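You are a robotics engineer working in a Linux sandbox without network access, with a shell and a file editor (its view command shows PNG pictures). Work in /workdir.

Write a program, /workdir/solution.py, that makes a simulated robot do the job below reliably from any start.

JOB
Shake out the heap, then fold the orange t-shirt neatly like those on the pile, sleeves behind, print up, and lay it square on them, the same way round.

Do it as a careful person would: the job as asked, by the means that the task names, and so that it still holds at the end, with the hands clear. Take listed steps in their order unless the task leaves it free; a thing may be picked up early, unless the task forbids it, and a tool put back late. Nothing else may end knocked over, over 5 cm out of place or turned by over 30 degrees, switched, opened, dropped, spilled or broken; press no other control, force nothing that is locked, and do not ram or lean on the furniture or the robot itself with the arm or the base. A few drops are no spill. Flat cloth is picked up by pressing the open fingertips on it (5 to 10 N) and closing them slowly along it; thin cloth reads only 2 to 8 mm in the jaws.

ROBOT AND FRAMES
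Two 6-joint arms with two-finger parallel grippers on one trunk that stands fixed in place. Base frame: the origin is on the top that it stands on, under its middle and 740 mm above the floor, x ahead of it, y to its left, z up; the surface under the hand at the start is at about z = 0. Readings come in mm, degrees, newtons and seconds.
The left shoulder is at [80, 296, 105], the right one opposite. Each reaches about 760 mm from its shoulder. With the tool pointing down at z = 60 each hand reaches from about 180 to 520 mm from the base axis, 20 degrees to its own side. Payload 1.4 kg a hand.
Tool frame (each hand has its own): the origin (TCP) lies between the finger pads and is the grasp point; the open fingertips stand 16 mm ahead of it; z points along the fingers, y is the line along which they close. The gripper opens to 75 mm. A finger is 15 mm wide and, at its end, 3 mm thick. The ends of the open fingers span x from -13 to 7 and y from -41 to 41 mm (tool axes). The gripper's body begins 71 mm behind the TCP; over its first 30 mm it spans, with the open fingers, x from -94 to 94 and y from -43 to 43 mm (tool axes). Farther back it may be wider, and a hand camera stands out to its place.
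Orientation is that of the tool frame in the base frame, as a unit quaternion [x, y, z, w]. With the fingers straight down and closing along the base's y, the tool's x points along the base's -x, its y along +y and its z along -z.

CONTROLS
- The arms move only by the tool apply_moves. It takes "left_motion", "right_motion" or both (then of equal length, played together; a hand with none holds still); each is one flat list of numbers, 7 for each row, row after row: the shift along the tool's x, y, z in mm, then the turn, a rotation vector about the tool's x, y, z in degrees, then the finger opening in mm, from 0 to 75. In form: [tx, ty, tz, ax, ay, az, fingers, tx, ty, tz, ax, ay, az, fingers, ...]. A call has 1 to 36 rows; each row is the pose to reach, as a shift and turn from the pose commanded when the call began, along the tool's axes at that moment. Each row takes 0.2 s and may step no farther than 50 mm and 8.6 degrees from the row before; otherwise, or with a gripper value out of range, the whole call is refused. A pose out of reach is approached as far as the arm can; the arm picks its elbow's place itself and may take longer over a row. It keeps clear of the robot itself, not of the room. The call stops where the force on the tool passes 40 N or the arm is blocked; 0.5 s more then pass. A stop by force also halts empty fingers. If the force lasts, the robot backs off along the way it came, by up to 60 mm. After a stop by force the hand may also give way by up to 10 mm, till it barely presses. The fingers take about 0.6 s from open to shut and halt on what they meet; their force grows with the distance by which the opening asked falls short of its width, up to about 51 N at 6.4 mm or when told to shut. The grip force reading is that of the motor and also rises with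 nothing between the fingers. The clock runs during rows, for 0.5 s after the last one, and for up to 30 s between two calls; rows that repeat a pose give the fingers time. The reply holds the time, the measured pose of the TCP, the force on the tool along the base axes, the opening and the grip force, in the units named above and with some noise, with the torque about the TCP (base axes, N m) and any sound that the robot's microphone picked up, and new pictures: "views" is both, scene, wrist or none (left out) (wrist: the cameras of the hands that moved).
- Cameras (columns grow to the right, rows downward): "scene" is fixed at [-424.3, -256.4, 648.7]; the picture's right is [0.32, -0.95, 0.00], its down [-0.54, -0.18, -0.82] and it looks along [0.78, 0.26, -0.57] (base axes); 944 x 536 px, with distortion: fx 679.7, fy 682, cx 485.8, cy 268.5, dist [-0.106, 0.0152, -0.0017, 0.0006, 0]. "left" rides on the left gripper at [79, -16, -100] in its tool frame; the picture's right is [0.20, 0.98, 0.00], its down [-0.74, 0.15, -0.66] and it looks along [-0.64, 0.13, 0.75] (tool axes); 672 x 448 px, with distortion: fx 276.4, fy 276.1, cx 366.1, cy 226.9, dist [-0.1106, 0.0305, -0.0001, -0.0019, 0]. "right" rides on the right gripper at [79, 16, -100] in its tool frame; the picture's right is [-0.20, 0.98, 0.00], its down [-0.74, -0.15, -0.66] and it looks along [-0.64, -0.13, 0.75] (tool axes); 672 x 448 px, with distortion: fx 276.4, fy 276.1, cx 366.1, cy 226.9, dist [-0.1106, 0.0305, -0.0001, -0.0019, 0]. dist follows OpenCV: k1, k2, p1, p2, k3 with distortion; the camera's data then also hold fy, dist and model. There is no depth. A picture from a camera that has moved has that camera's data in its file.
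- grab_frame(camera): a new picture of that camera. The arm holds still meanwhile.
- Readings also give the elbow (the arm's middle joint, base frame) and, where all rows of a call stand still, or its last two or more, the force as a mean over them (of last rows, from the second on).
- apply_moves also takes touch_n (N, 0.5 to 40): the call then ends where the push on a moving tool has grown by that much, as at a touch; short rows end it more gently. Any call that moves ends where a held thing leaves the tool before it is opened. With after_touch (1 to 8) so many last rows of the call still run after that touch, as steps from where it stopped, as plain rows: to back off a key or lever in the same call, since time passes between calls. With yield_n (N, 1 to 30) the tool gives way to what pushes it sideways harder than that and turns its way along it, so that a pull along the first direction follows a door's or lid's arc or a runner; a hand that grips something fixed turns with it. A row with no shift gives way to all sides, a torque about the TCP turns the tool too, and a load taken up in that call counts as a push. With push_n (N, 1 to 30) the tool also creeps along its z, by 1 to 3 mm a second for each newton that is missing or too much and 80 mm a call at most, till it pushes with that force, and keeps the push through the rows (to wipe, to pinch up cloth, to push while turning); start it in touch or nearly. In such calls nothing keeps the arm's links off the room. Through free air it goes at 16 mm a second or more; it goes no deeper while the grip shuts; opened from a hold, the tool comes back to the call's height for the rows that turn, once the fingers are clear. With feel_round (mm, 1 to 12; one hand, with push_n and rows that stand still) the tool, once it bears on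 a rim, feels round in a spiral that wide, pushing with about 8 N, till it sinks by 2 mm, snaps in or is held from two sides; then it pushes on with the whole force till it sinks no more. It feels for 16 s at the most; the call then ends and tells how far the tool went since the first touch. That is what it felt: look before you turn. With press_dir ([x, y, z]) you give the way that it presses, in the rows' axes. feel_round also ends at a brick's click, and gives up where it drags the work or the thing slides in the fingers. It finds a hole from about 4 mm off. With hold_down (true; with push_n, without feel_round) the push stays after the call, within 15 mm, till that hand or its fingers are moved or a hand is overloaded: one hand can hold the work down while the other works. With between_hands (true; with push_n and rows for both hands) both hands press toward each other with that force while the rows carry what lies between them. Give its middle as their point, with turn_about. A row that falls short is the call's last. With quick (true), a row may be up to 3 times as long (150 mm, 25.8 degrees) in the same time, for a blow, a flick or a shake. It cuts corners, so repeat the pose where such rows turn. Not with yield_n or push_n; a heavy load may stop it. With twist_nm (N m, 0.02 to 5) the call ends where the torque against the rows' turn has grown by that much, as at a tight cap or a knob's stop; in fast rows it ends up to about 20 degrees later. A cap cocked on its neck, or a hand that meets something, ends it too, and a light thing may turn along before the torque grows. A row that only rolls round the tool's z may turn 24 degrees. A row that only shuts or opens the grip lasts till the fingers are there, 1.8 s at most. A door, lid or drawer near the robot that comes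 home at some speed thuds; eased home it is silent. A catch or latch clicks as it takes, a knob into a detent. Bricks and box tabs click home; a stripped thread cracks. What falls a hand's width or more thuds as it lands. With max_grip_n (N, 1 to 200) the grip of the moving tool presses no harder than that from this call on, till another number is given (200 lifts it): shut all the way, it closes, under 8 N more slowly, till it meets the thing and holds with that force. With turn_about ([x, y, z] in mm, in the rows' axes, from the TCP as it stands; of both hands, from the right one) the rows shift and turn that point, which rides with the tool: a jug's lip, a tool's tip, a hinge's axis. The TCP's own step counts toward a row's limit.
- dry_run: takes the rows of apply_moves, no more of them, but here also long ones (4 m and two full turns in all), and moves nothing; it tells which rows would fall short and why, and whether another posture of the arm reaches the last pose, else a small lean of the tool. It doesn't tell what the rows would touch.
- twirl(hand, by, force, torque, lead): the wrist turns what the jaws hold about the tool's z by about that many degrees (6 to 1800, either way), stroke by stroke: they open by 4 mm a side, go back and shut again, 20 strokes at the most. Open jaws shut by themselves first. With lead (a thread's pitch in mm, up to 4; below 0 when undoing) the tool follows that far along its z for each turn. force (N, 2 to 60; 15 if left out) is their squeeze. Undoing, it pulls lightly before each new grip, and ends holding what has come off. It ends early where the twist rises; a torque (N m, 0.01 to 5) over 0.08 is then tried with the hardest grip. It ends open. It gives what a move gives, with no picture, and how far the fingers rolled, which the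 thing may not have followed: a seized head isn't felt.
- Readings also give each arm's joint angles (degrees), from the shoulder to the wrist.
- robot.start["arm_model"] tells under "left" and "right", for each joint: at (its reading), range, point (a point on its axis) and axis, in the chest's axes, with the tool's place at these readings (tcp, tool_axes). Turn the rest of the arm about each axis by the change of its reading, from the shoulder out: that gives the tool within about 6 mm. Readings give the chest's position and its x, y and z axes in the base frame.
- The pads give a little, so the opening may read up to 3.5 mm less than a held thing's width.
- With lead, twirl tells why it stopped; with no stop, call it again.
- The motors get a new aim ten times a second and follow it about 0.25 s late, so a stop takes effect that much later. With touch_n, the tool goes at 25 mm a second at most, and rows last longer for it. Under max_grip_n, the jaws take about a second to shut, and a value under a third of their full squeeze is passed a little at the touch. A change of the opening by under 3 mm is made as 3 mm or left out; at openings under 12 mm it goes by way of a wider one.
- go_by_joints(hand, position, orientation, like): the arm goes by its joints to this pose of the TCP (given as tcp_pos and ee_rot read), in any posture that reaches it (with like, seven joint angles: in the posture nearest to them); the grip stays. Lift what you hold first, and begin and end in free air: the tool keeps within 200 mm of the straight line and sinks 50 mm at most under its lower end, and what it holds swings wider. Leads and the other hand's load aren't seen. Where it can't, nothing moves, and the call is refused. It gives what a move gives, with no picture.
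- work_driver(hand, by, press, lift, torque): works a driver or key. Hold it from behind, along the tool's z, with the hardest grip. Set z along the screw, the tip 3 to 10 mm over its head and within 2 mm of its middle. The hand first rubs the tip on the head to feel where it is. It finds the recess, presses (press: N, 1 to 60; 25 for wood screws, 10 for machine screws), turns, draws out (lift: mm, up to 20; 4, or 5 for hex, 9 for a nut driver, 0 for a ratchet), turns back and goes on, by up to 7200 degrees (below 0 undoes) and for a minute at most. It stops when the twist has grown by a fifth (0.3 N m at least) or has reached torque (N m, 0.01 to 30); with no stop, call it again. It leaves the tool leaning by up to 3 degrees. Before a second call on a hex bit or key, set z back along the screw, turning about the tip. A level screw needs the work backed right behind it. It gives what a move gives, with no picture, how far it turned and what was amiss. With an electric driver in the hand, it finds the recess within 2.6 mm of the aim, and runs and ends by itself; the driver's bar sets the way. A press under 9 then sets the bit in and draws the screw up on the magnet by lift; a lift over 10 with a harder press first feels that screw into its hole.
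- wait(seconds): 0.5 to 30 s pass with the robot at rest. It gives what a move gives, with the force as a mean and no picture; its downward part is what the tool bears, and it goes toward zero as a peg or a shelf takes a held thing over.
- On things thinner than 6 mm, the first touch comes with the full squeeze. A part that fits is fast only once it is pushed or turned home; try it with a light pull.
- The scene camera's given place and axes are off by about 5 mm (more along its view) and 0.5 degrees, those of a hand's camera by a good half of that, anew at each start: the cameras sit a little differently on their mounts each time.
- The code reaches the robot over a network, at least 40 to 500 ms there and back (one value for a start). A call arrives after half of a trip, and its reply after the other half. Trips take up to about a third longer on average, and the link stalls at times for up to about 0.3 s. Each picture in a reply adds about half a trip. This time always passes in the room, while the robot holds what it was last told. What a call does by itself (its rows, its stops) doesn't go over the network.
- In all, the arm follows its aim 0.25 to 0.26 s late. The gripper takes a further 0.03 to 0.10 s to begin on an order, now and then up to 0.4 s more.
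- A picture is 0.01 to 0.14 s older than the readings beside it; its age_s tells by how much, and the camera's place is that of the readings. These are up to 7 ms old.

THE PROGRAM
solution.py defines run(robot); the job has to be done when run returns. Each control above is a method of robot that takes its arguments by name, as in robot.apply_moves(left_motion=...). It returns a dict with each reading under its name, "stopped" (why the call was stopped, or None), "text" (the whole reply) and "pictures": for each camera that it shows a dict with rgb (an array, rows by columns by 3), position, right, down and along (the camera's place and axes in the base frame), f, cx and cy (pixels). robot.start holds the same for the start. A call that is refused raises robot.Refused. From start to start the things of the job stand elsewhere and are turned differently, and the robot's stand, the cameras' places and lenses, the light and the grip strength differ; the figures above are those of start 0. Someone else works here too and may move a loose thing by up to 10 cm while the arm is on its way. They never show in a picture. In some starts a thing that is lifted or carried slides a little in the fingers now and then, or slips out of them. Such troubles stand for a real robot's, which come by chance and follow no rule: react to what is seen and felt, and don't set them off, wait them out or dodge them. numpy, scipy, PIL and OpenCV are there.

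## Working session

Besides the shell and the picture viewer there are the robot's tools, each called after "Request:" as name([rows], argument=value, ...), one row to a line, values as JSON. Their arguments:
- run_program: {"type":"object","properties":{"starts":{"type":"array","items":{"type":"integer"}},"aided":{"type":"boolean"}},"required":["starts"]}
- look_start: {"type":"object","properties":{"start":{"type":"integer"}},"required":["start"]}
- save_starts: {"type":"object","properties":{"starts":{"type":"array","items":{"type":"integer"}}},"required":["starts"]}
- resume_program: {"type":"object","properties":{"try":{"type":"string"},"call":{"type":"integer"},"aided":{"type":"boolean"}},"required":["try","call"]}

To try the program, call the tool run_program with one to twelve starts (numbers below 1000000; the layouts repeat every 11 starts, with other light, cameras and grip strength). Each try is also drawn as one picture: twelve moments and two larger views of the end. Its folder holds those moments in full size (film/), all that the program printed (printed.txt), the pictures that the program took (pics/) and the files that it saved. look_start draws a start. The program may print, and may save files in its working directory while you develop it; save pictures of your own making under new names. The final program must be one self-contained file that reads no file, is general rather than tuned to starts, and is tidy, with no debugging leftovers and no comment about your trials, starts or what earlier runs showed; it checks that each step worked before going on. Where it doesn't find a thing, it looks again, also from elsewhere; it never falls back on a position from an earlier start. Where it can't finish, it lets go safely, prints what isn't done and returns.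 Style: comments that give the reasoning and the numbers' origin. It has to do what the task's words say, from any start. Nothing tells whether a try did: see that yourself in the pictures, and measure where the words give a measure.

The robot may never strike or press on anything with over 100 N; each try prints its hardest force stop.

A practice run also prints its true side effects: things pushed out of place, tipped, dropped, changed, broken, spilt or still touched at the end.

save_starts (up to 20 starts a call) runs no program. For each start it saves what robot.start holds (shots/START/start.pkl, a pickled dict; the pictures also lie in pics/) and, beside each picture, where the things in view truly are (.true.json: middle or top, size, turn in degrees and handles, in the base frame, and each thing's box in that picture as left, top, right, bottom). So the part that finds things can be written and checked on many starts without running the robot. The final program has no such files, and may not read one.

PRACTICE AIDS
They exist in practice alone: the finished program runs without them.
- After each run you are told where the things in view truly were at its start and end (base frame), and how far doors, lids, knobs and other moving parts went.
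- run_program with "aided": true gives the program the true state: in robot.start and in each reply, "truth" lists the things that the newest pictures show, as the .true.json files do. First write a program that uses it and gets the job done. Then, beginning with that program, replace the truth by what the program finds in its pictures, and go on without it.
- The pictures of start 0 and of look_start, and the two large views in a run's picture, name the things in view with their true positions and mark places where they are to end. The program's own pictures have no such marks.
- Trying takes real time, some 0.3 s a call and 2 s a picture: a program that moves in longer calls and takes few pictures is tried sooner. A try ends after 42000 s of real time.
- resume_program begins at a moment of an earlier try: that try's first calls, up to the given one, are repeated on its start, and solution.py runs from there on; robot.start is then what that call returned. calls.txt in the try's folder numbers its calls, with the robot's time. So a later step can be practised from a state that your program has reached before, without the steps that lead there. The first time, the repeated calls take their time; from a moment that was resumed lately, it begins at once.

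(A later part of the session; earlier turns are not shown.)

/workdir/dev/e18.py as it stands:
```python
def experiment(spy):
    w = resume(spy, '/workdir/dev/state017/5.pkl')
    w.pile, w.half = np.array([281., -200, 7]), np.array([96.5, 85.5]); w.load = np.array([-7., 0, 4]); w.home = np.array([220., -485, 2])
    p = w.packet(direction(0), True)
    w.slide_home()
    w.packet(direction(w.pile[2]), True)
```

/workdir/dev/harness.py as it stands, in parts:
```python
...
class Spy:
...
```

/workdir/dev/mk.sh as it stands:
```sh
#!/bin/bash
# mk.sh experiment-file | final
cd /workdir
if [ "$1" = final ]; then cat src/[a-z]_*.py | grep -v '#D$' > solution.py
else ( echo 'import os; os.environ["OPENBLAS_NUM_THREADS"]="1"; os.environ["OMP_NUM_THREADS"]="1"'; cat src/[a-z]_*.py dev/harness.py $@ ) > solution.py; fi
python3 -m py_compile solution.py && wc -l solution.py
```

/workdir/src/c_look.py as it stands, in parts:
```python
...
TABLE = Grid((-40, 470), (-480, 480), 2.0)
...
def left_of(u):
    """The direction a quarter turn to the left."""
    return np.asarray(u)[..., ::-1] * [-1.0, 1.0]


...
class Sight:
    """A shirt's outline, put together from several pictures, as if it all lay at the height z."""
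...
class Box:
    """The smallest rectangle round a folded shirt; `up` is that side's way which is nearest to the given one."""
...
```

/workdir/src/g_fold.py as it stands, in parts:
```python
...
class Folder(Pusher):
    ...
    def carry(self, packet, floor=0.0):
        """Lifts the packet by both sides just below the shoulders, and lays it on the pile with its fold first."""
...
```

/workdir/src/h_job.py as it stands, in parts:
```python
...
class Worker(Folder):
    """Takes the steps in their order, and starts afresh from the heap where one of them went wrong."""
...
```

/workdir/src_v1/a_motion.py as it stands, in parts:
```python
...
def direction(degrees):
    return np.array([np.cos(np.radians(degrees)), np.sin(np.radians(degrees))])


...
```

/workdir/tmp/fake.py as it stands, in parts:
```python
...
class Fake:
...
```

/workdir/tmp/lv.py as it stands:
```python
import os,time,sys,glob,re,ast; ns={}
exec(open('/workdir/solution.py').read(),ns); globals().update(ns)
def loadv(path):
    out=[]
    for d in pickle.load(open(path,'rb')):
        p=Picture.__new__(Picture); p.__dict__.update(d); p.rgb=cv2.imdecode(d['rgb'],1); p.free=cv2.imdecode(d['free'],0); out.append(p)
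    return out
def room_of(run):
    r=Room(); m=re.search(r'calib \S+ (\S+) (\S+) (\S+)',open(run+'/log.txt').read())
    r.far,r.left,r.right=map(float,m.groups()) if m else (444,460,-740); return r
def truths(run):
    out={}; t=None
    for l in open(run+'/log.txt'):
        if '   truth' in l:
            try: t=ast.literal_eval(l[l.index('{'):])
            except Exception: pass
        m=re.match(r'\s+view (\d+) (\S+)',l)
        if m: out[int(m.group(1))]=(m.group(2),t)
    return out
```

```bash
cd /workdir; ls src; sed -i 's/np.array(\[281., -201, 0\])/np.array([281., -200, 7])/' dev/e18.py; dev/mk.sh dev/e18.py; cat > tmp/t54.py <<'EOF'
from lv import *
from fake import Fake
open('log.txt','w'); f=Fake(ns); spy=Spy(f); w=Worker(spy); w.room.far=445; w.room.left=462; w.room.right=-732; f.room=w.room
for k in ('show','shots','show_box'): ns[k]=lambda *a,**k: None
ns['log']=lambda *a: None
w.half=np.array([96.5,85.5])
def synth(centre,up,size,z=12,grid=TABLE):
    s=Sight.__new__(Sight); s.grid=grid; rel=grid.xy-centre; s.mask=(np.abs(rel@up)<size[0]/2)&(np.abs(rel@left_of(up))<size[1]/2); s.area=s.mask.sum()*4
    s.depth=2*(ndimage.distance_transform_edt(s.mask)-ndimage.distance_transform_edt(~s.mask)); return s
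if __name__=='__main__':
  class Done(Exception): pass
  real=w.plan
  def plan(path):
      r=real(path); raise Done(r[0])
  w.plan=plan
  def cost(pk,pile,width=176):
      s=synth(np.array(pk[:2],float),direction(pk[2]),(188,width)); p=Box(s,direction(pk[2])); p.sight=s; w.pile=np.array(pile,float)
      try: w.carry(p)
      except Done as d: return round(d.args[0])
  for y in (-160,-200,-240):
    for a in (-15,0,15):
      print('y',y,'head',a,[cost((230,105,32),(x,y,a)) for x in (255,270,285,300,315)],flush=True)
  for pk in ((230,105,20),(230,105,45),(215,110,32),(245,100,32),(260,100,32),(230,70,32),(245,70,20),(230,135,40)): print(pk,cost(pk,(288,-200,0)),cost(pk,(288,-200,0),166))
EOF
cd tmp; time python3 t54.py
```

```text
a_motion.py
b_vision.py
c_look.py
d_hands.py
e_spread.py
f_pile.py
g_fold.py
h_job.py
1847 solution.py
y -160 head -15 [199, 199, 199, 199, 199]
y -160 head 0 [199, 199, 199, 199, 199]
y -160 head 15 [199, 199, 199, 199, 199]
y -200 head -15 [199, 199, 199, 199, 199]
y -200 head 0 [199, 199, 199, 199, 199]
y -200 head 15 [199, 199, 199, 199, 199]
y -240 head -15 [199, 199, 199, 199, 199]
y -240 head 0 [199, 199, 199, 199, 199]
y -240 head 15 [199, 199, 199, 199, 199]
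(230, 105, 20) 97 91
(230, 105, 45) 218 198
(215, 110, 32) 228 197
(245, 100, 32) 157 145
(260, 100, 32) 178 178
(230, 70, 32) 113 84
(245, 70, 20) 62 53
(230, 135, 40) 240 168
real	1m29.355s
user	1m28.613s
sys	0m0.284s
```

```bash
cd /workdir; ls; ls src dev runs; wc -l src/*; cat dev/mk.sh; cat dev/harness.py; cat dev/e18.py
```

```text
__pycache__
dev
pics
runs
shots
solution.py
src
src_v1
start0
tmp
dev:
base.py
common.py
e1.py
e10.py
e11.py
e12.py
e13.py
e14.py
e15.py
e16.py
e17.py
e18.py
e2.py
e3.py
e4.py
e5.py
e6.py
e7.py
e8.py
e9.py
harness.py
lib0.py
lib1.py
mk.sh
none.py
state
state017
state018

runs:
002_start12
003_start0
004_start0
004_start2
004_start5
004_start6
005_start0
005_start2
005_start3
005_start4
005_start5
005_start6
005_start7
005_start8
008_start0
008_start10
008_start11
008_start13
008_start15
008_start2
008_start3
008_start5
008_start6
008_start7
008_start8
008_start9
009_start0
009_start2
009_start3
009_start5
010_start0
010_start10
010_start11
010_start13
010_start15
010_start2
010_start3
010_start5
010_start6
010_start7
010_start8
010_start9
011_start0
011_start2
011_start3
011_start5
012_start0
012_start10
012_start11
012_start13
012_start15
012_start2
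012_start3
012_start5
012_start6
012_start7
012_start8
012_start9
013_start0
013_start10
013_start11
013_start13
013_start15
013_start2
013_start3
013_start5
013_start6
013_start7
013_start8
013_start9
014_start5
015_start7
016_start0
016_start10
016_start11
016_start13
016_start15
016_start2
016_start3
016_start5
016_start6
016_start7
016_start8
016_start9
017_start0
017_start10
017_start11
017_start13
017_start15
017_start2
017_start3
017_start5
017_start6
017_start7
017_start8
017_start9
018_start0
018_start1
018_start10
018_start2
018_start26
018_start3
018_start4
018_start5
018_start6
018_start7
018_start8
018_start9
019_start5
020_start5
021_start5
022_start5
023_start5
024_start5
025_start5
026_start5

src:
a_motion.py
b_vision.py
c_look.py
d_hands.py
e_spread.py
f_pile.py
g_fold.py
h_job.py
  318 src/a_motion.py
  211 src/b_vision.py
  181 src/c_look.py
  367 src/d_hands.py
  219 src/e_spread.py
  165 src/f_pile.py
  176 src/g_fold.py
  126 src/h_job.py
 1763 total
#!/bin/bash
# mk.sh experiment-file | final
cd /workdir
if [ "$1" = final ]; then cat src/[a-z]_*.py | grep -v '#D$' > solution.py
else ( echo 'import os; os.environ["OPENBLAS_NUM_THREADS"]="1"; os.environ["OMP_NUM_THREADS"]="1"'; cat src/[a-z]_*.py dev/harness.py $@ ) > solution.py; fi
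python3 -m py_compile solution.py && wc -l solution.py


# ================================================================ development harness
import os, pickle, time, traceback, re
START = int(re.search(r'start(\d+)', os.getcwd()).group(1)) if re.search(r'start(\d+)', os.getcwd()) else -1
T0 = time.time()
np.set_printoptions(suppress=True, linewidth=170, precision=1)
def log(*a):
    with open('log.txt', 'a') as f: print(*a, file=f)
class Spy:
    def __init__(s, robot): s.r, s.start, s.Refused, s.n, s.truth = robot, robot.start, robot.Refused, 0, None; s.things = ''
    def __getattr__(s, name):
        def call(**kw):
            r = getattr(s.r, name)(**kw); s.n += 1
            if name != 'grab_frame':
                rows = max([len(kw.get(h + '_motion', ())) // 7 for h in HANDS])
                log('#%d %s %d rows t=%.1f wall=%.0f %s' % (s.n, name[:5], rows, r.get('time', -1), time.time() - T0, r.get('stopped') or ''),
                    *['| %s %s F%s o%.1f g%.0f' % (h[0], np.round(r[h + '_tcp_pos']), np.round(r[h + '_ft_force']), r[h + '_opening'], r[h + '_grip_force']) for h in HANDS if h + '_motion' in kw],
                    *[k for k in r if ' hand ' in k or 'sound' in k or 'heard' in k])
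            if r.get('truth') and name == 'grab_frame': s.things = [(t['name'].split()[1], t['centre'][:2], t.get('yaw', -90) + 90) for t in r['truth'] if 'shirt' in t['name']]
            for t in (r.get("truth") or [] if name == "grab_frame" else []):
                if 'orange' in t['name']:
                    s.truth = t
                    log('#%d   truth' % s.n, {k: t[k] for k in t if k in ('own_corners', 'neck', 'lies_open', 'top_z', 'size', 'yaw')})
            return r
        return call
def mosaic(sight, z=3):
    pts = sight.grid.at(z); acc = 0; ws = 1e-6
    for p in sight.pictures:
        w = (p.sample(p.free, pts) > 0) * (p.place[2] / np.linalg.norm(pts - p.place, axis=-1)) ** 12
        acc = acc + w[..., None] * p.sample(p.rgb, pts); ws = ws + w
    return np.ascontiguousarray((acc / ws[..., None]).astype(np.uint8)[..., ::-1])
COUNT = [0]
def show(sight, tag, marks=(), lines=(), spy=None, grid=None, z=3):
    COUNT[0] += 1; spy = spy or SPY
    big = Sight.__new__(Sight); big.grid = grid or Grid((0, 470), (-330, 330), 1.0); big.pictures = sight.pictures
    im = mosaic(big, z); px = lambda p: tuple(int(round(v)) for v in big.grid.to_cell(np.asarray(p)[:2])[::-1])
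    for p in sight.outline[::4]: cv2.circle(im, px(p), 0, (0, 255, 0))
    for m in marks: cv2.circle(im, px(m), 5, (255, 0, 0), 2)
    for l in lines: cv2.polylines(im, [np.array([px(p) for p in l])], True, (255, 255, 0), 1)
    if spy and spy.truth and 'own_corners' in spy.truth:
        for n, c in zip(('h', 'h', 's', 's', 'n'), spy.truth['own_corners'] + [spy.truth['neck']]):
            cv2.putText(im, n, np.add(px(c), (-4, 4)), 0, .5, (255, 255, 255), 1)
    cv2.imwrite('v%02d_%s.jpg' % (COUNT[0], tag), im)
    with open('v%02d.pkl' % COUNT[0], 'wb') as f:
        pickle.dump([dict(p.__dict__, rgb=cv2.imencode('.png', p.rgb)[1], free=cv2.imencode('.png', p.free)[1]) for p in sight.pictures], f)
    log('  view', COUNT[0], tag, 'call', spy.n if spy else '', 'area %.0f unseen %d' % (sight.area, len(sight.unseen)))
def save_state(w, pics):
    with open('state.pkl', 'wb') as f:
        pickle.dump((w.room.__dict__, {h: {k: v for k, v in w.arms[h].__dict__.items() if k != 'room'} for h in HANDS}, w.wood, w.eyes, w.lead), f)
    with open('calib.pkl', 'wb') as f: pickle.dump([dict(p.__dict__, rgb=cv2.imencode('.png', p.rgb)[1], free=cv2.imencode('.png', p.free)[1]) for p in pics], f)
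def resume(spy, path):
    w = Worker.__new__(Worker); w.robot, w.reply, w.room = spy, spy.start, Room()
    room, arms, *more = pickle.load(open(path, 'rb')); w.room.__dict__.update(room); w.arms = {}
    w.wood = more[0] if more else {(p['hand'] or 'scene'): p['wood'] for p in pickle.load(open('/workdir/runs/017_start%d/calib.pkl' % START, 'rb'))}
    w.eyes, w.lead = more[1:] if len(more) > 1 else (HANDS, 'right')
    for h in HANDS:
        a = w.arms[h] = Arm.__new__(Arm); a.__dict__.update(arms[h]); a.room = w.room
    w.adrift = set(HANDS); w.anchor()
    for h in HANDS:
        w.arms[h].grip = OPEN if w.reply[h + '_opening'] > 15 else 0.0
    return w
real_run = run
def run(robot):
    global SPY
    SPY = Spy(robot)
    try: experiment(SPY); log('FINISHED')
    except Exception:
        log(traceback.format_exc()); print(traceback.format_exc().splitlines()[-1][-120:])
LIMIT = 1e9
SPY = None
def shots(w, tag, cams=('scene',)):
    for c in cams: cv2.imwrite('h%02d_%s_%s.jpg' % (COUNT[0], tag, c[0]), w.grab(c)['rgb'][..., ::-1])
def show_box(w, s, box, tag, z):
    x, y = box.centre
    log(tag, box.centre, '%.0f' % heading(box.up), box.size, '%.2f' % box.fill, SPY.things if SPY else '')
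    show(s, tag, [box.centre + 80 * box.up], [box.corners()], spy=SPY, grid=Grid((x - 200, x + 200), (y - 280, y + 280), 1.0), z=z)
def experiment(spy):
    w = resume(spy, '/workdir/dev/state017/5.pkl')
    w.pile, w.half = np.array([281., -200, 7]), np.array([96.5, 85.5]); w.load = np.array([-7., 0, 4]); w.home = np.array([220., -485, 2])
    p = w.packet(direction(0), True)
    w.slide_home()
    w.packet(direction(w.pile[2]), True)
```

```bash
cd /workdir; cat src/a_motion.py src/b_vision.py
```

```text
import itertools

import cv2
import numpy as np
from scipy import ndimage
from scipy.spatial.transform import Rotation

HANDS = ("left", "right")
OTHER = {"left": "right", "right": "left"}
SIDE = {"left": 1.0, "right": -1.0}          # sign of the arm's y
JOINTS = [0, 1, 3, 4, 5, 6]                  # the third of the seven readings is a dummy
TIP = np.array([-3.0, 0.0, 16.0])            # middle of the fingertips' ends, tool frame
OPEN = 75.0
ROW_MM, ROW_DEG = 48.0, 8.3                  # just inside a row's limits of 50 mm and 8.6 degrees


class Trouble(Exception):
    """A step did not work; the message says what was seen or felt."""


class Missed(Trouble):
    """A pinch took no cloth, and everything lies as it did."""


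# ---------------------------------------------------------------- geometry

def unit(v):
    v = np.asarray(v, float)
    return v / (np.linalg.norm(v, axis=-1, keepdims=True) + 1e-12)


def heading(v):
    return float(np.degrees(np.arctan2(v[1], v[0])))


def direction(degrees):
    return np.array([np.cos(np.radians(degrees)), np.sin(np.radians(degrees))])


def wrap(degrees):
    return (degrees + 180.0) % 360.0 - 180.0


def turn(rotvec_degrees):
    return Rotation.from_rotvec(np.radians(rotvec_degrees)).as_matrix()


def turn_between(a, b):
    """Rotation vector (degrees, in a's axes) that takes orientation a to b."""
    return np.degrees(Rotation.from_matrix(a.T @ b).as_rotvec())


def tool(yaw, lean=0.0):
    """Fingers down, closing square to the heading `yaw` and leaning to point that way."""
    return turn([0, 0, yaw]) @ turn([0, 180.0 - lean, 0])


def tilted(out, tilt):
    """Fingers down and closing along `out`, with the gripper's body leaning that way."""
    return turn(tilt * np.cross([0, 0, 1], xyz(out, 0))) @ tool(heading(out) - 90)


def xyz(xy, z):
    return np.array([xy[0], xy[1], z], float)


# ---------------------------------------------------------------- one arm

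class Room:
    """The bounds of the free space over the table, and the robot's fixed parts as balls."""

    def __init__(self):
        self.far, self.left, self.right = 435.0, 440.0, -420.0      # cautious, until measured
        mast = [[0, 0, 30, 55], [0, 0, 90, 40], [-25, 0, 170, 30], [-50, 0, 250, 30]]
        # Shoulders and foot plates, with the 30 mm that the robot itself keeps from them.
        bases = [[60, side * y, z, r] for side in (1, -1) for y, z, r in ((300, 97, 78), (228, 0, 72), (372, 0, 72))]
        self.fixed = np.array(mast + bases, float)
        self.caution = 0.0              # more clearance, for a move that is tried again


class Arm:
    """Kinematics of one arm, both as the motors read it and as it truly stands."""

    # Balls that cover the hand, tool frame: x, y, z, radius (from the gripper's stated spans).
    HAND = np.array([[-45, 0, -160, 38], [-45, 0, -115, 40], [-70, 32, -72, 24], [-70, -32, -72, 24],
                     [-15, 25, -62, 26], [-15, -25, -62, 26], [30, 0, -110, 16], [85, 0, -105, 16],
                     [-3, 22, -14, 20], [-3, -22, -14, 20]], float)

    def __init__(self, name, start, room):
        model, chest = start["arm_model"][name], np.array(start["chest position"])
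        self.name, self.room = name, room
        self.zero = np.array(model["at"])[JOINTS]
        self.limits = np.array(model["range"])[JOINTS] + [2.0, -2.0]
        self.limits[2, 0] = 25.0            # the arm is straight at 12 degrees, and rows can't be followed near there
        axes = unit(np.array(model["axis"])[JOINTS])
        self.cross = np.cross(np.eye(3), axes[:, None])
        self.axes, self.points = axes, np.array(model["point"])[JOINTS] + chest
        self.base = self.points[0, :2]
        self.tcp = np.array(model["tcp"]) + chest
        self.axes0 = Rotation.from_matrix(np.array(model["tool_axes"]).T).as_matrix()
        _, shoulder, elbow, wrist, motor, _ = self.points
        ahead = axes[4] * np.sign((motor - wrist) @ axes[4])
        hump = 55 * unit(np.cross(wrist - elbow, axes[2]))     # the forearm starts off the elbow's axis
        balls = [(1, shoulder + f * (elbow - shoulder), 40) for f in (0.25, 0.5, 0.75, 1.0)]
        balls += [(2, elbow + f * (wrist - elbow) + (1 - f) * hump, 40) for f in (0, 0.25, 0.5, 0.75, 1)]
        balls += [(3, motor + 25 * ahead, 42)]
        balls += [(5, self.tcp + self.axes0 @ b[:3], b[3]) for b in self.HAND]
        self.link, self.centres, self.radii = (np.array(v) for v in zip(*balls))
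        # What the calibration finds: joint offsets, a shift, and how the camera sits on its mount.
        self.offset, self.shift = np.zeros(6), np.zeros(3)
        self.mount_turn, self.mount_shift = np.zeros(3), np.zeros(3)
        lens = start["pictures"][name]
        place, axes_now = np.array(start[name + "_tcp_pos"]), Rotation.from_quat(start[name + "_ee_rot"]).as_matrix()
        self.lens_at = axes_now.T @ (lens["position"] - place)
        self.lens_axes = axes_now.T @ np.stack([lens["right"], lens["down"], lens["along"]], 1)
        self.q, self.grip = self.zero.copy(), OPEN         # as commanded
        self.commanded = (place, axes_now)

    def links(self, q):
        """Each link's turn and shift away from the start posture, for rows of joint readings."""
        angle = np.radians(np.atleast_2d(q) - self.zero)[..., None, None]
        own = np.eye(3) + np.sin(angle) * self.cross + (1 - np.cos(angle)) * (self.cross @ self.cross)
        slip = self.points - (own @ self.points[..., None])[..., 0]
        turns, shifts = [own[:, 0]], [slip[:, 0]]
        for i in range(1, 6):
            shifts.append(shifts[-1] + (turns[-1] @ slip[:, i, :, None])[..., 0])
            turns.append(turns[-1] @ own[:, i])
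        return np.stack(turns, 1), np.stack(shifts, 1)

    def read_pose(self, q, shift=0.0):
        """TCP, tool axes and the balls' centres, where the robot believes them to be."""
        turns, shifts = self.links(q)
        shifts = shifts + shift
        balls = (turns[:, self.link] @ self.centres[..., None])[..., 0] + shifts[:, self.link]
        return turns[:, 5] @ self.tcp + shifts[:, 5], turns[:, 5] @ self.axes0, balls

    def true_pose(self, q):
        return self.read_pose(q + self.offset, self.shift)

    def tip(self, q=None):
        tcp, axes, _ = self.true_pose(self.q if q is None else q)
        return tcp[0] + axes[0] @ TIP

    def orientation(self, q=None):
        return self.true_pose(self.q if q is None else q)[1][0]

    def lens(self, tcp, axes):
        return tcp + axes @ (self.lens_at + self.mount_shift), axes @ turn(self.mount_turn) @ self.lens_axes

    def balls(self, q=None):
        return np.c_[self.true_pose(self.q if q is None else q)[2][0], self.radii]

    def crowding(self, q, balls, read, others):
        """By how many mm (or degrees) each clearance is missed.

        The room meets the true `balls`; the robot guards itself by those it has `read`, and `others`."""
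        room, r, n = self.room, self.radii, len(balls)
        hand, hand_r = read[:, -len(self.HAND):], self.HAND[:, 3]
        # The elbow swings out behind the table, where the walls have door frames and ledges: more room there.
        aside = r + np.where(self.link < 3, 45, 15) + 0.6 * np.maximum(-80 - balls[..., 0], 0)
        gaps = [room.far - 12 - r - balls[..., 0], room.left - aside - balls[..., 1],
                balls[..., 1] - aside - room.right, (balls[..., 2] - r - 4)[:, :-2],
                2 * (q - self.limits[:, 0]), 2 * (self.limits[:, 1] - q)]
        # The margins are those at which dry_run stops objecting, plus a few millimetres.
        for mine, mine_r, theirs, their_r, margin in (
                (read[:, 4:], r[4:], others, r, 31),
                (hand, hand_r, room.fixed[None, :, :3], room.fixed[:, 3], 14),
                (hand, hand_r, read[:, :4], r[:4], 22)):
            apart = np.linalg.norm(mine[:, :, None] - theirs[:, None], axis=-1)
            gaps.append((apart - mine_r[:, None] - their_r - margin - room.caution).min(2).reshape(n, -1))
        return np.maximum(-np.hstack(gaps), 0)


def reach(tip, axes, firm=(0.6, 0.2, 0.4), exact=3.0):
    """Task: the fingertips at `tip`. The orientation gives way, most easily about the closing line."""
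    def task(tcp, now):
        return np.hstack([exact * (tcp + now @ TIP - tip), turn_between(axes, now) * firm])
    return task


# ---------------------------------------------------------------- both arms

class Mover:
    """Plans paths in joint space and plays them as rows."""

    def __init__(self, robot):
        self.robot, self.reply, self.room = robot, robot.start, Room()
        self.arms = {h: Arm(h, robot.start, self.room) for h in HANDS}
        self.adrift = set(HANDS)
        self.anchor()

    def joints(self, h):
        return np.array(self.reply[h + "_joint angles"])[JOINTS]

    def take_reading(self, h):
        self.arms[h].q = self.joints(h)
        self.arms[h].commanded = (np.array(self.reply[h + "_tcp_pos"]), Rotation.from_quat(self.reply[h + "_ee_rot"]).as_matrix())

    def anchor(self):
        """Rows count from the commanded pose, which can't be read: where it is in doubt, command the present one."""
        for h in sorted(self.adrift):
            self.take_reading(h)
            try:
                self.reply = self.robot.go_by_joints(hand=h, position=list(self.reply[h + "_tcp_pos"]),
                                                     orientation=list(self.reply[h + "_ee_rot"]),
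                                                     like=list(self.reply[h + "_joint angles"]))
                self.adrift.remove(h)
            except self.robot.Refused:
                pass            # the measured pose is then the best guess, good to some millimetres

    def solve(self, tasks, near, steps=40):
        """Postures near `near` that best meet each hand's task(tcp, axes) = 0 and keep their clearances.

        A hand without a task stays as it is. Returns the postures and the cost that remains."""
        hands, n = list(tasks), 6 * len(tasks)
        probe = np.vstack([np.zeros(n), 0.02 * np.eye(n)])
        still = {h: self.arms[h].read_pose(near[h])[2] for h in HANDS if h not in tasks}
        q, best, damping = np.concatenate([near[h] for h in hands]), None, 0.02
        for _ in range(steps):
            tried = dict(zip(hands, np.split(q + probe, len(hands), 1)))
            poses = {h: self.arms[h].true_pose(tried[h]) for h in hands}
            read = {**still, **{h: self.arms[h].read_pose(tried[h])[2] for h in hands}}
            miss = np.hstack([tasks[h](*poses[h][:2]) for h in hands]
                             + [3 * self.arms[h].crowding(tried[h], poses[h][2], read[h], read[OTHER[h]]) for h in hands])
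            cost = miss[0] @ miss[0]
            if best is None or cost < best[1]:
                settled = best is not None and best[1] - cost < 1e-3 * cost + 0.01
                best, damping = (q, cost, miss), damping / 3
                if settled:
                    break
            else:
                damping = 6 * damping + 0.05
            slope = (best[2][1:] - best[2][0]) / 0.02
            step = np.linalg.solve(slope @ slope.T + damping * np.eye(n), -slope @ best[2][0])
            q = best[0] + step * min(1.0, 25.0 / (np.abs(step).max() + 1e-9))
        return {**near, **dict(zip(hands, np.split(best[0], len(hands))))}, best[1]

    def postures(self, aims, near):
        """Postures for {hand: (tip, axes)}."""
        return self.solve({h: reach(*aim) for h, aim in aims.items()}, near)[0]

    def stretch_of(self, h, a, b):
        """The share of one row's limit that the step between two postures takes."""
        tcp, axes, _ = self.arms[h].read_pose(np.array([a, b]))
        return max(np.linalg.norm(tcp[1] - tcp[0]) / ROW_MM, np.linalg.norm(turn_between(*axes)) / ROW_DEG)

    def leg(self, a, b, hands, straight, pace, rows):
        """Postures, one a row, from a to b; the fingertips go straight, or as the joints take them."""
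        def blend(f):
            return {h: a[h] + f * (b[h] - a[h]) for h in HANDS}

        quarters = [blend(f) for f in np.linspace(0, 1, 5)]
        length = max(sum(self.stretch_of(h, u[h], v[h]) for u, v in zip(quarters, quarters[1:])) for h in hands)
        n = max(rows, int(np.ceil(1.05 * length / pace)))
        path = [a]
        for k in range(1, n):
            f, guide, tasks = k / n, blend(k / n), {}
            for h in hands:
                arm = self.arms[h]
                tip = (1 - f) * arm.tip(a[h]) + f * arm.tip(b[h]) if straight else arm.tip(guide[h])
                tasks[h] = reach(tip, arm.orientation(guide[h]), (0.5, 0.5, 0.5), 3.0 if straight else 0.3)
            path.append(self.solve(tasks, {h: path[-1][h] + (b[h] - a[h]) / n for h in HANDS}, 8)[0])
        return path[1:] + [b]

    def move(self, *steps, pace=1.0, **options):
        """Plays steps in one go. A step holds for each moving hand (tip, axes) or a joint posture.

        It may also hold "grip" (one opening, or one a hand), "rows" (at least so many) and "pace"
        (share of the greatest speed). Returns None, or why the robot stopped short."""
        hands = [h for h in HANDS if any(h in s or h in np.atleast_1d(s.get("hold", ())) for s in steps)]
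        q = {h: self.arms[h].q for h in HANDS}
        grip = {h: self.arms[h].grip for h in HANDS}
        limit = 3.0 if options.get("quick") else 1.0
        rows = []
        for step in steps:
            aims = {h: step[h] for h in hands if isinstance(step.get(h), tuple)}
            given = {h: np.asarray(step[h], float) for h in hands if h in step and h not in aims}
            goal = self.postures(aims, {**q, **given}) if aims else {**q, **given}
            path = self.leg(q, goal, hands, step.get("straight", not given), limit * step.get("pace", pace),
                            step.get("rows", 1))
            want = step.get("grip", {})
            want = {**grip, **(want if isinstance(want, dict) else dict.fromkeys(hands, want))}
            for k, there in enumerate(path, 1):
                parts = next(n for n in itertools.count(1) if all(
                    self.stretch_of(h, *pair) < limit for h in hands
                    for pair in itertools.pairwise(np.linspace(q[h], there[h], n + 1))))
                for part in range(1, parts + 1):
                    f = (k - 1 + part / parts) / len(path)
                    rows.append({h: (q[h] + part / parts * (there[h] - q[h]), grip[h] + f * (want[h] - grip[h]))
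                                 for h in hands})
                q = there
            grip = want
        for first in range(0, len(rows), 36):
            why = self.play(rows[first:first + 36], options)
            if why:
                return why
        return None

    def play(self, rows, options):
        motions, poses = {}, {}
        for h in rows[0]:
            place, axes = self.arms[h].commanded
            poses[h] = self.arms[h].read_pose(np.array([row[h][0] for row in rows]))
            table = np.c_[(poses[h][0] - place) @ axes, turn_between(axes, poses[h][1]), [row[h][1] for row in rows]]
            motions[h + "_motion"] = table.ravel().tolist()
        self.reply = self.robot.apply_moves(**motions, **options)
        why = self.reply["stopped"] or ("out of reach" if "out of reach" in self.reply["text"] else None)
        for h in rows[0]:
            arm = self.arms[h]
            arm.q, arm.grip = rows[-1][h]
            arm.commanded = (poses[h][0][-1], poses[h][1][-1])
            if why:
                # The command was cut off near where the hand stands; the next anchor makes that exact.
                self.take_reading(h)
                self.adrift.add(h)
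                if arm.grip > 0 or self.reply[h + "_opening"] > 15:
                    arm.grip = float(np.clip(self.reply[h + "_opening"], 0, OPEN))
        return why


# ---------------------------------------------------------------- pictures

class Picture:
    """A picture with its lens and the camera's best known place."""

    def __init__(self, data, hand=None, q=None):
        self.rgb, self.hand, self.q = data["rgb"], hand, q
        self.matrix = np.array([[data["f"], 0, data["cx"]], [0, data.get("fy", data["f"]), data["cy"]], [0, 0, 1.0]])
        self.dist = np.array(data.get("dist", np.zeros(5)), float)
        self.place = np.array(data["position"], float)
        self.axes = np.stack([data["right"], data["down"], data["along"]], 1).astype(float)
        self.free, self.wood = None, None

    def project(self, points):
        d = (np.asarray(points, float) - self.place) @ self.axes
        x, y = (d[..., i] / np.maximum(d[..., 2], 1.0) for i in (0, 1))
        k1, k2, p1, p2, k3 = self.dist
        r2 = x * x + y * y
        k = 1 + r2 * (k1 + r2 * (k2 + r2 * k3))
        uv = np.stack([x * k + 2 * p1 * x * y + p2 * (r2 + 2 * x * x), y * k + p1 * (r2 + 2 * y * y) + 2 * p2 * x * y], -1)
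        uv = uv * self.matrix.diagonal()[:2] + self.matrix[:2, 2]
        return np.where(((d[..., 2] > 1) & (r2 < 3.5))[..., None], uv, -1000.0).astype(np.float32)

    def sample(self, image, points, outside=0):
        uv = self.project(points)
        return cv2.remap(image, uv[..., 0], uv[..., 1], cv2.INTER_LINEAR, borderValue=(outside,) * 4)

    def logs(self):
        return np.log(cv2.GaussianBlur(self.rgb.astype(np.float32), (0, 0), 0.7) + 4)


class Grid:
    """A map of part of the table: rows run against x and columns against y."""

    def __init__(self, x, y, cell):
        self.cell, self.corner = cell, np.array([x[1], y[1]], float)
        self.xy = np.stack(np.meshgrid(np.arange(x[1], x[0], -cell), np.arange(y[1], y[0], -cell), indexing="ij"), -1)

    def at(self, z):
        return np.dstack([self.xy, np.full(self.xy.shape[:2], float(z))])

    def to_xy(self, row_col):
        return self.corner - self.cell * np.asarray(row_col, float)

    def to_cell(self, xy):
        return (self.corner - np.asarray(xy, float)) / self.cell

    def read(self, image, xy):
        cells = self.to_cell(xy)
        return ndimage.map_coordinates(np.asarray(image, np.float32), [cells[..., 0], cells[..., 1]], order=1, mode="nearest")


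def blur(image, sigma, weight=None):
    if weight is None:
        return cv2.GaussianBlur(np.asarray(image, np.float32), (0, 0), sigma)
    return blur(image * weight, sigma) / (blur(weight, sigma) + 1e-4)


def disc(radius):
    return cv2.getStructuringElement(cv2.MORPH_ELLIPSE, (2 * int(radius) + 1,) * 2)


def morph(mask, operation, radius):
    return cv2.morphologyEx(mask.astype(np.uint8), operation, disc(radius)) > 0


def chroma(logs):
    """log(R/G) and log(G/B): shade drops out, and a colour cast only shifts them."""
    return logs[..., :2] - logs[..., 1:]


# The open gripper as the left hand's camera sees it, in focal lengths from the picture's centre.
# The right camera sees its mirror image.
OWN_GRIPPER = np.array([[-0.28, -0.21], [-0.88, 0.27], [-0.70, 0.58], [-0.52, 0.85], [0.52, 0.85], [0.77, 0.54],
                        [0.50, 0.11], [0.28, -0.11], [0.22, 0.41], [0.05, 0.41], [0.0, 0.48], [-0.42, 0.47]])


def unhidden(picture, balls):
    """Which pixels are not covered by the camera's own gripper or by the given balls."""
    free = np.ones(picture.rgb.shape[:2], np.uint8)
    if picture.hand:
        outline = OWN_GRIPPER * [SIDE[picture.hand], 1] * picture.matrix[0, 0] + picture.matrix[:2, 2]
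        cv2.fillPoly(free, [outline.astype(np.int32)], 0)
        free = cv2.erode(free, disc(8))
    for ball in balls:
        sight = unit(ball[:3] - picture.place)
        across = unit(np.cross(sight, [0.3, 0.2, 1.0]))
        ring = np.array([direction(a) for a in range(0, 360, 30)]) @ [across, np.cross(sight, across)]
        uv = picture.project(ball[:3] + 1.1 * ball[3] * ring)
        if (uv[:, 0] > -999).sum() > 2:
            cv2.fillConvexPoly(free, cv2.convexHull(uv[uv[:, 0] > -999].astype(np.int32)), 0)
    free[:2], free[-2:], free[:, :2], free[:, -2:] = 0, 0, 0, 0
    return cv2.erode(free, disc(4))


def wood_colour(pictures):
    """The chroma of the bare table in one camera's pictures: the commonest one where the table should be."""
    points = Grid((100, 420), (-420, 420), 5.0).at(0)
    colours = np.vstack([p.sample(chroma(p.logs()), points)[(p.sample(p.free, points) > 0) & (p.sample(p.rgb[..., 0], points) < 250)]
                         for p in pictures])
    counts, a, b = np.histogram2d(*colours.T, bins=75, range=[[-0.4, 1.1]] * 2)
    i, j = np.unravel_index(blur(counts, 1.2).argmax(), counts.shape)
    return np.array([a[i], b[j]], np.float32) + 0.01


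def bare_wood(picture, grid):
    """Log brightness of the table from above, and where bare wood is seen."""
    points = grid.at(0)
    logs = picture.sample(picture.logs(), points)
    off = np.abs(blur(chroma(logs), 1.5) - picture.wood)
    bare = (picture.sample(picture.free, points) > 0) & (off[..., 0] < 0.08) & (off[..., 1] < 0.11)
    return logs.mean(-1), bare & (logs[..., 0] < np.log(252))


# ---------------------------------------------------------------- calibration

def grain(picture, grid):
    """The wood's grain and marks from above, evened out in contrast so that shadows drop out."""
    shade, bare = bare_wood(picture, grid)
    steep = picture.place[2] / np.linalg.norm(grid.at(0) - picture.place, axis=-1) > 0.42
    bare = morph(morph(bare & steep, cv2.MORPH_CLOSE, 1), cv2.MORPH_ERODE, 2).astype(np.float32)
    detail = blur(shade, 1.0, bare) - blur(shade, 3.5, bare)
    return bare * detail / np.sqrt(blur(detail ** 2, 8, bare) + 1e-5), cv2.blur(bare, (49, 49))


def match_grain(first, second, grid, search, tolerance):
    """Pairs of table points that show the same patch of grain in two pictures."""
    (a, a_share), (b, b_share), half = first, second, 24
    b = cv2.copyMakeBorder(b, *[search] * 4, cv2.BORDER_CONSTANT)
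    pairs = []
    for i in range(half, a.shape[0] - half, half):
        for j in range(half, a.shape[1] - half, half):
            if a_share[i, j] < 0.7 or b_share[i, j] < 0.6:
                continue
            fit = cv2.matchTemplate(b[i - half:i + half + 1 + 2 * search, j - half:j + half + 1 + 2 * search],
                                    a[i - half:i + half + 1, j - half:j + half + 1], cv2.TM_CCORR_NORMED)
            _, top, _, (x, y) = cv2.minMaxLoc(fit)
            if top > 0.4 and 0 < x < 2 * search and 0 < y < 2 * search:
                dy, dx = ((q - p) / (2 * (2 * top - p - q) + 1e-9)
                          for p, q in ((fit[y - 1, x], fit[y + 1, x]), (fit[y, x - 1], fit[y, x + 1])))
                pairs.append(grid.to_xy([[i, j], [i + y + dy - search, j + x + dx - search]]))
    if len(pairs) < 6:
        return np.zeros((0, 2, 2))
    pairs = np.array(pairs)
    _, agree = cv2.estimateAffine2D(pairs[:, 0].copy(), pairs[:, 1].copy(), ransacReprojThreshold=tolerance)
    return pairs[agree.ravel() > 0] if agree is not None and agree.sum() >= 6 else pairs[:0]


def camera_slopes(arm, q):
    """How a hand camera's turn (degrees) and place (mm) follow the arm's 15 unknown errors."""
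    turns, shifts = arm.links(np.array([q, arm.zero]))
    axes = (turns @ arm.axes[..., None])[..., 0]
    points = (turns @ arm.points[..., None])[..., 0] + shifts
    tcp, tool_axes, _ = arm.read_pose(np.array([q, arm.zero]))
    # The errors are taken about the start posture, where the TCP is right to a few millimetres.
    home = np.radians(np.cross(axes[1], tcp[1] - points[1])).T
    swing = np.radians(np.cross(axes[0], arm.lens(tcp[0], tool_axes[0])[0] - points[0])).T
    none = np.zeros((3, 3))
    return np.block([[axes[0].T, none, tool_axes[0], none], [swing - home, np.eye(3), none, tool_axes[0]]]), home


def calibrate(pictures, arms):
    """Finds the arms' and cameras' errors that make all pictures agree about the table's grain.

    The hands stand 2 to 6 degrees from their readings, which is centimetres on the table. Nearly
    all of it acts as fixed offsets of the wrist's joints. Returns the number of matched patches."""
    n, grid = len(pictures), Grid((-50, 450), (-640, 640), 1.5)
    spread = np.r_[0.4, 0.4, 0.5, 2.0, 2.0, 2.5, [2.5] * 3, [0.3] * 3, [2.2] * 3]
    slopes, own = np.zeros((n, 6, 2, 15)), np.tile([0.5] * 3 + [6.0] * 3, (n, 1))      # scene camera, as stated
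    for i, p in enumerate(pictures):
        if p.hand:
            slopes[i, :, HANDS.index(p.hand)] = camera_slopes(arms[p.hand], p.q)[0]
            own[i] = [0.25] * 3 + [1.0] * 3            # play in the joints, different in each picture
    slopes, prior = slopes.reshape(6 * n, 30), np.tile(spread, 2) ** 2
    stiffness = np.linalg.inv(slopes * prior @ slopes.T + np.diag(own.ravel() ** 2))
    places, axes = np.array([p.place for p in pictures]), np.array([p.axes for p in pictures])
    errors, count = np.zeros((n, 6)), 0

    def on_table(errors, which, rays):
        origin, ray = (places + errors[:, 3:])[which], ((turn(errors[:, :3]) @ axes)[which] @ rays[..., None])[..., 0]
        return origin[:, :2] - ray[:, :2] * (origin[:, 2] / ray[:, 2])[:, None]

    for search, scale in ((30, 6.0), (8, 1.5)):          # coarse, then fine: cells to search, mm to tolerate
        grains = [grain(p, grid) for p in pictures]
        found = [(i, j, match_grain(grains[i], grains[j], grid, search, 2 * scale)) for i in range(n) for j in range(i)]
        which = np.concatenate([np.tile([i, j], (len(m), 1)) for i, j, m in found])
        spots, count = np.concatenate([m for _, _, m in found]), len(which)
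        if count == 0:
            break
        sight = np.dstack([spots, np.zeros((count, 2))]) - np.array([p.place for p in pictures])[which]
        rays = (sight[:, :, None] @ np.array([p.axes for p in pictures])[which])[:, :, 0]
        for _ in range(8):
            hits = [on_table(errors, which[:, s], rays[:, s]) for s in (0, 1)]
            miss, slope = hits[0] - hits[1], np.zeros((count, 2, n, 6))
            for k, nudge in enumerate(0.01 * np.eye(6)):
                for s, sign in ((0, 100), (1, -100)):
                    slope[np.arange(count), :, which[:, s], k] = sign * (on_table(errors + nudge, which[:, s], rays[:, s]) - hits[s])
            # Neighbouring patches overlap and err together, so each counts as if good to 3 mm only.
            weight = np.repeat(1 / (1 + (miss ** 2).sum(1) / scale ** 2) / 9, 2)
            slope = slope.reshape(2 * count, 6 * n)
            errors -= np.linalg.solve(slope.T * weight @ slope + stiffness,
                                      slope.T @ (weight * miss.ravel()) + stiffness @ errors.ravel()).reshape(n, 6)
        for p, place, frame, error in zip(pictures, places, axes, errors):
            p.place, p.axes = place + error[3:], turn(error[:3]) @ frame
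    for h, found in zip(HANDS, (prior * (slopes.T @ stiffness @ errors.ravel())).reshape(2, 15)):
        arm = arms[h]
        arm.shift = found[6:9] - camera_slopes(arm, arm.zero)[1] @ found[:6]
        arm.offset, arm.mount_turn, arm.mount_shift = found[:6], found[9:12], found[12:]
    return count
```

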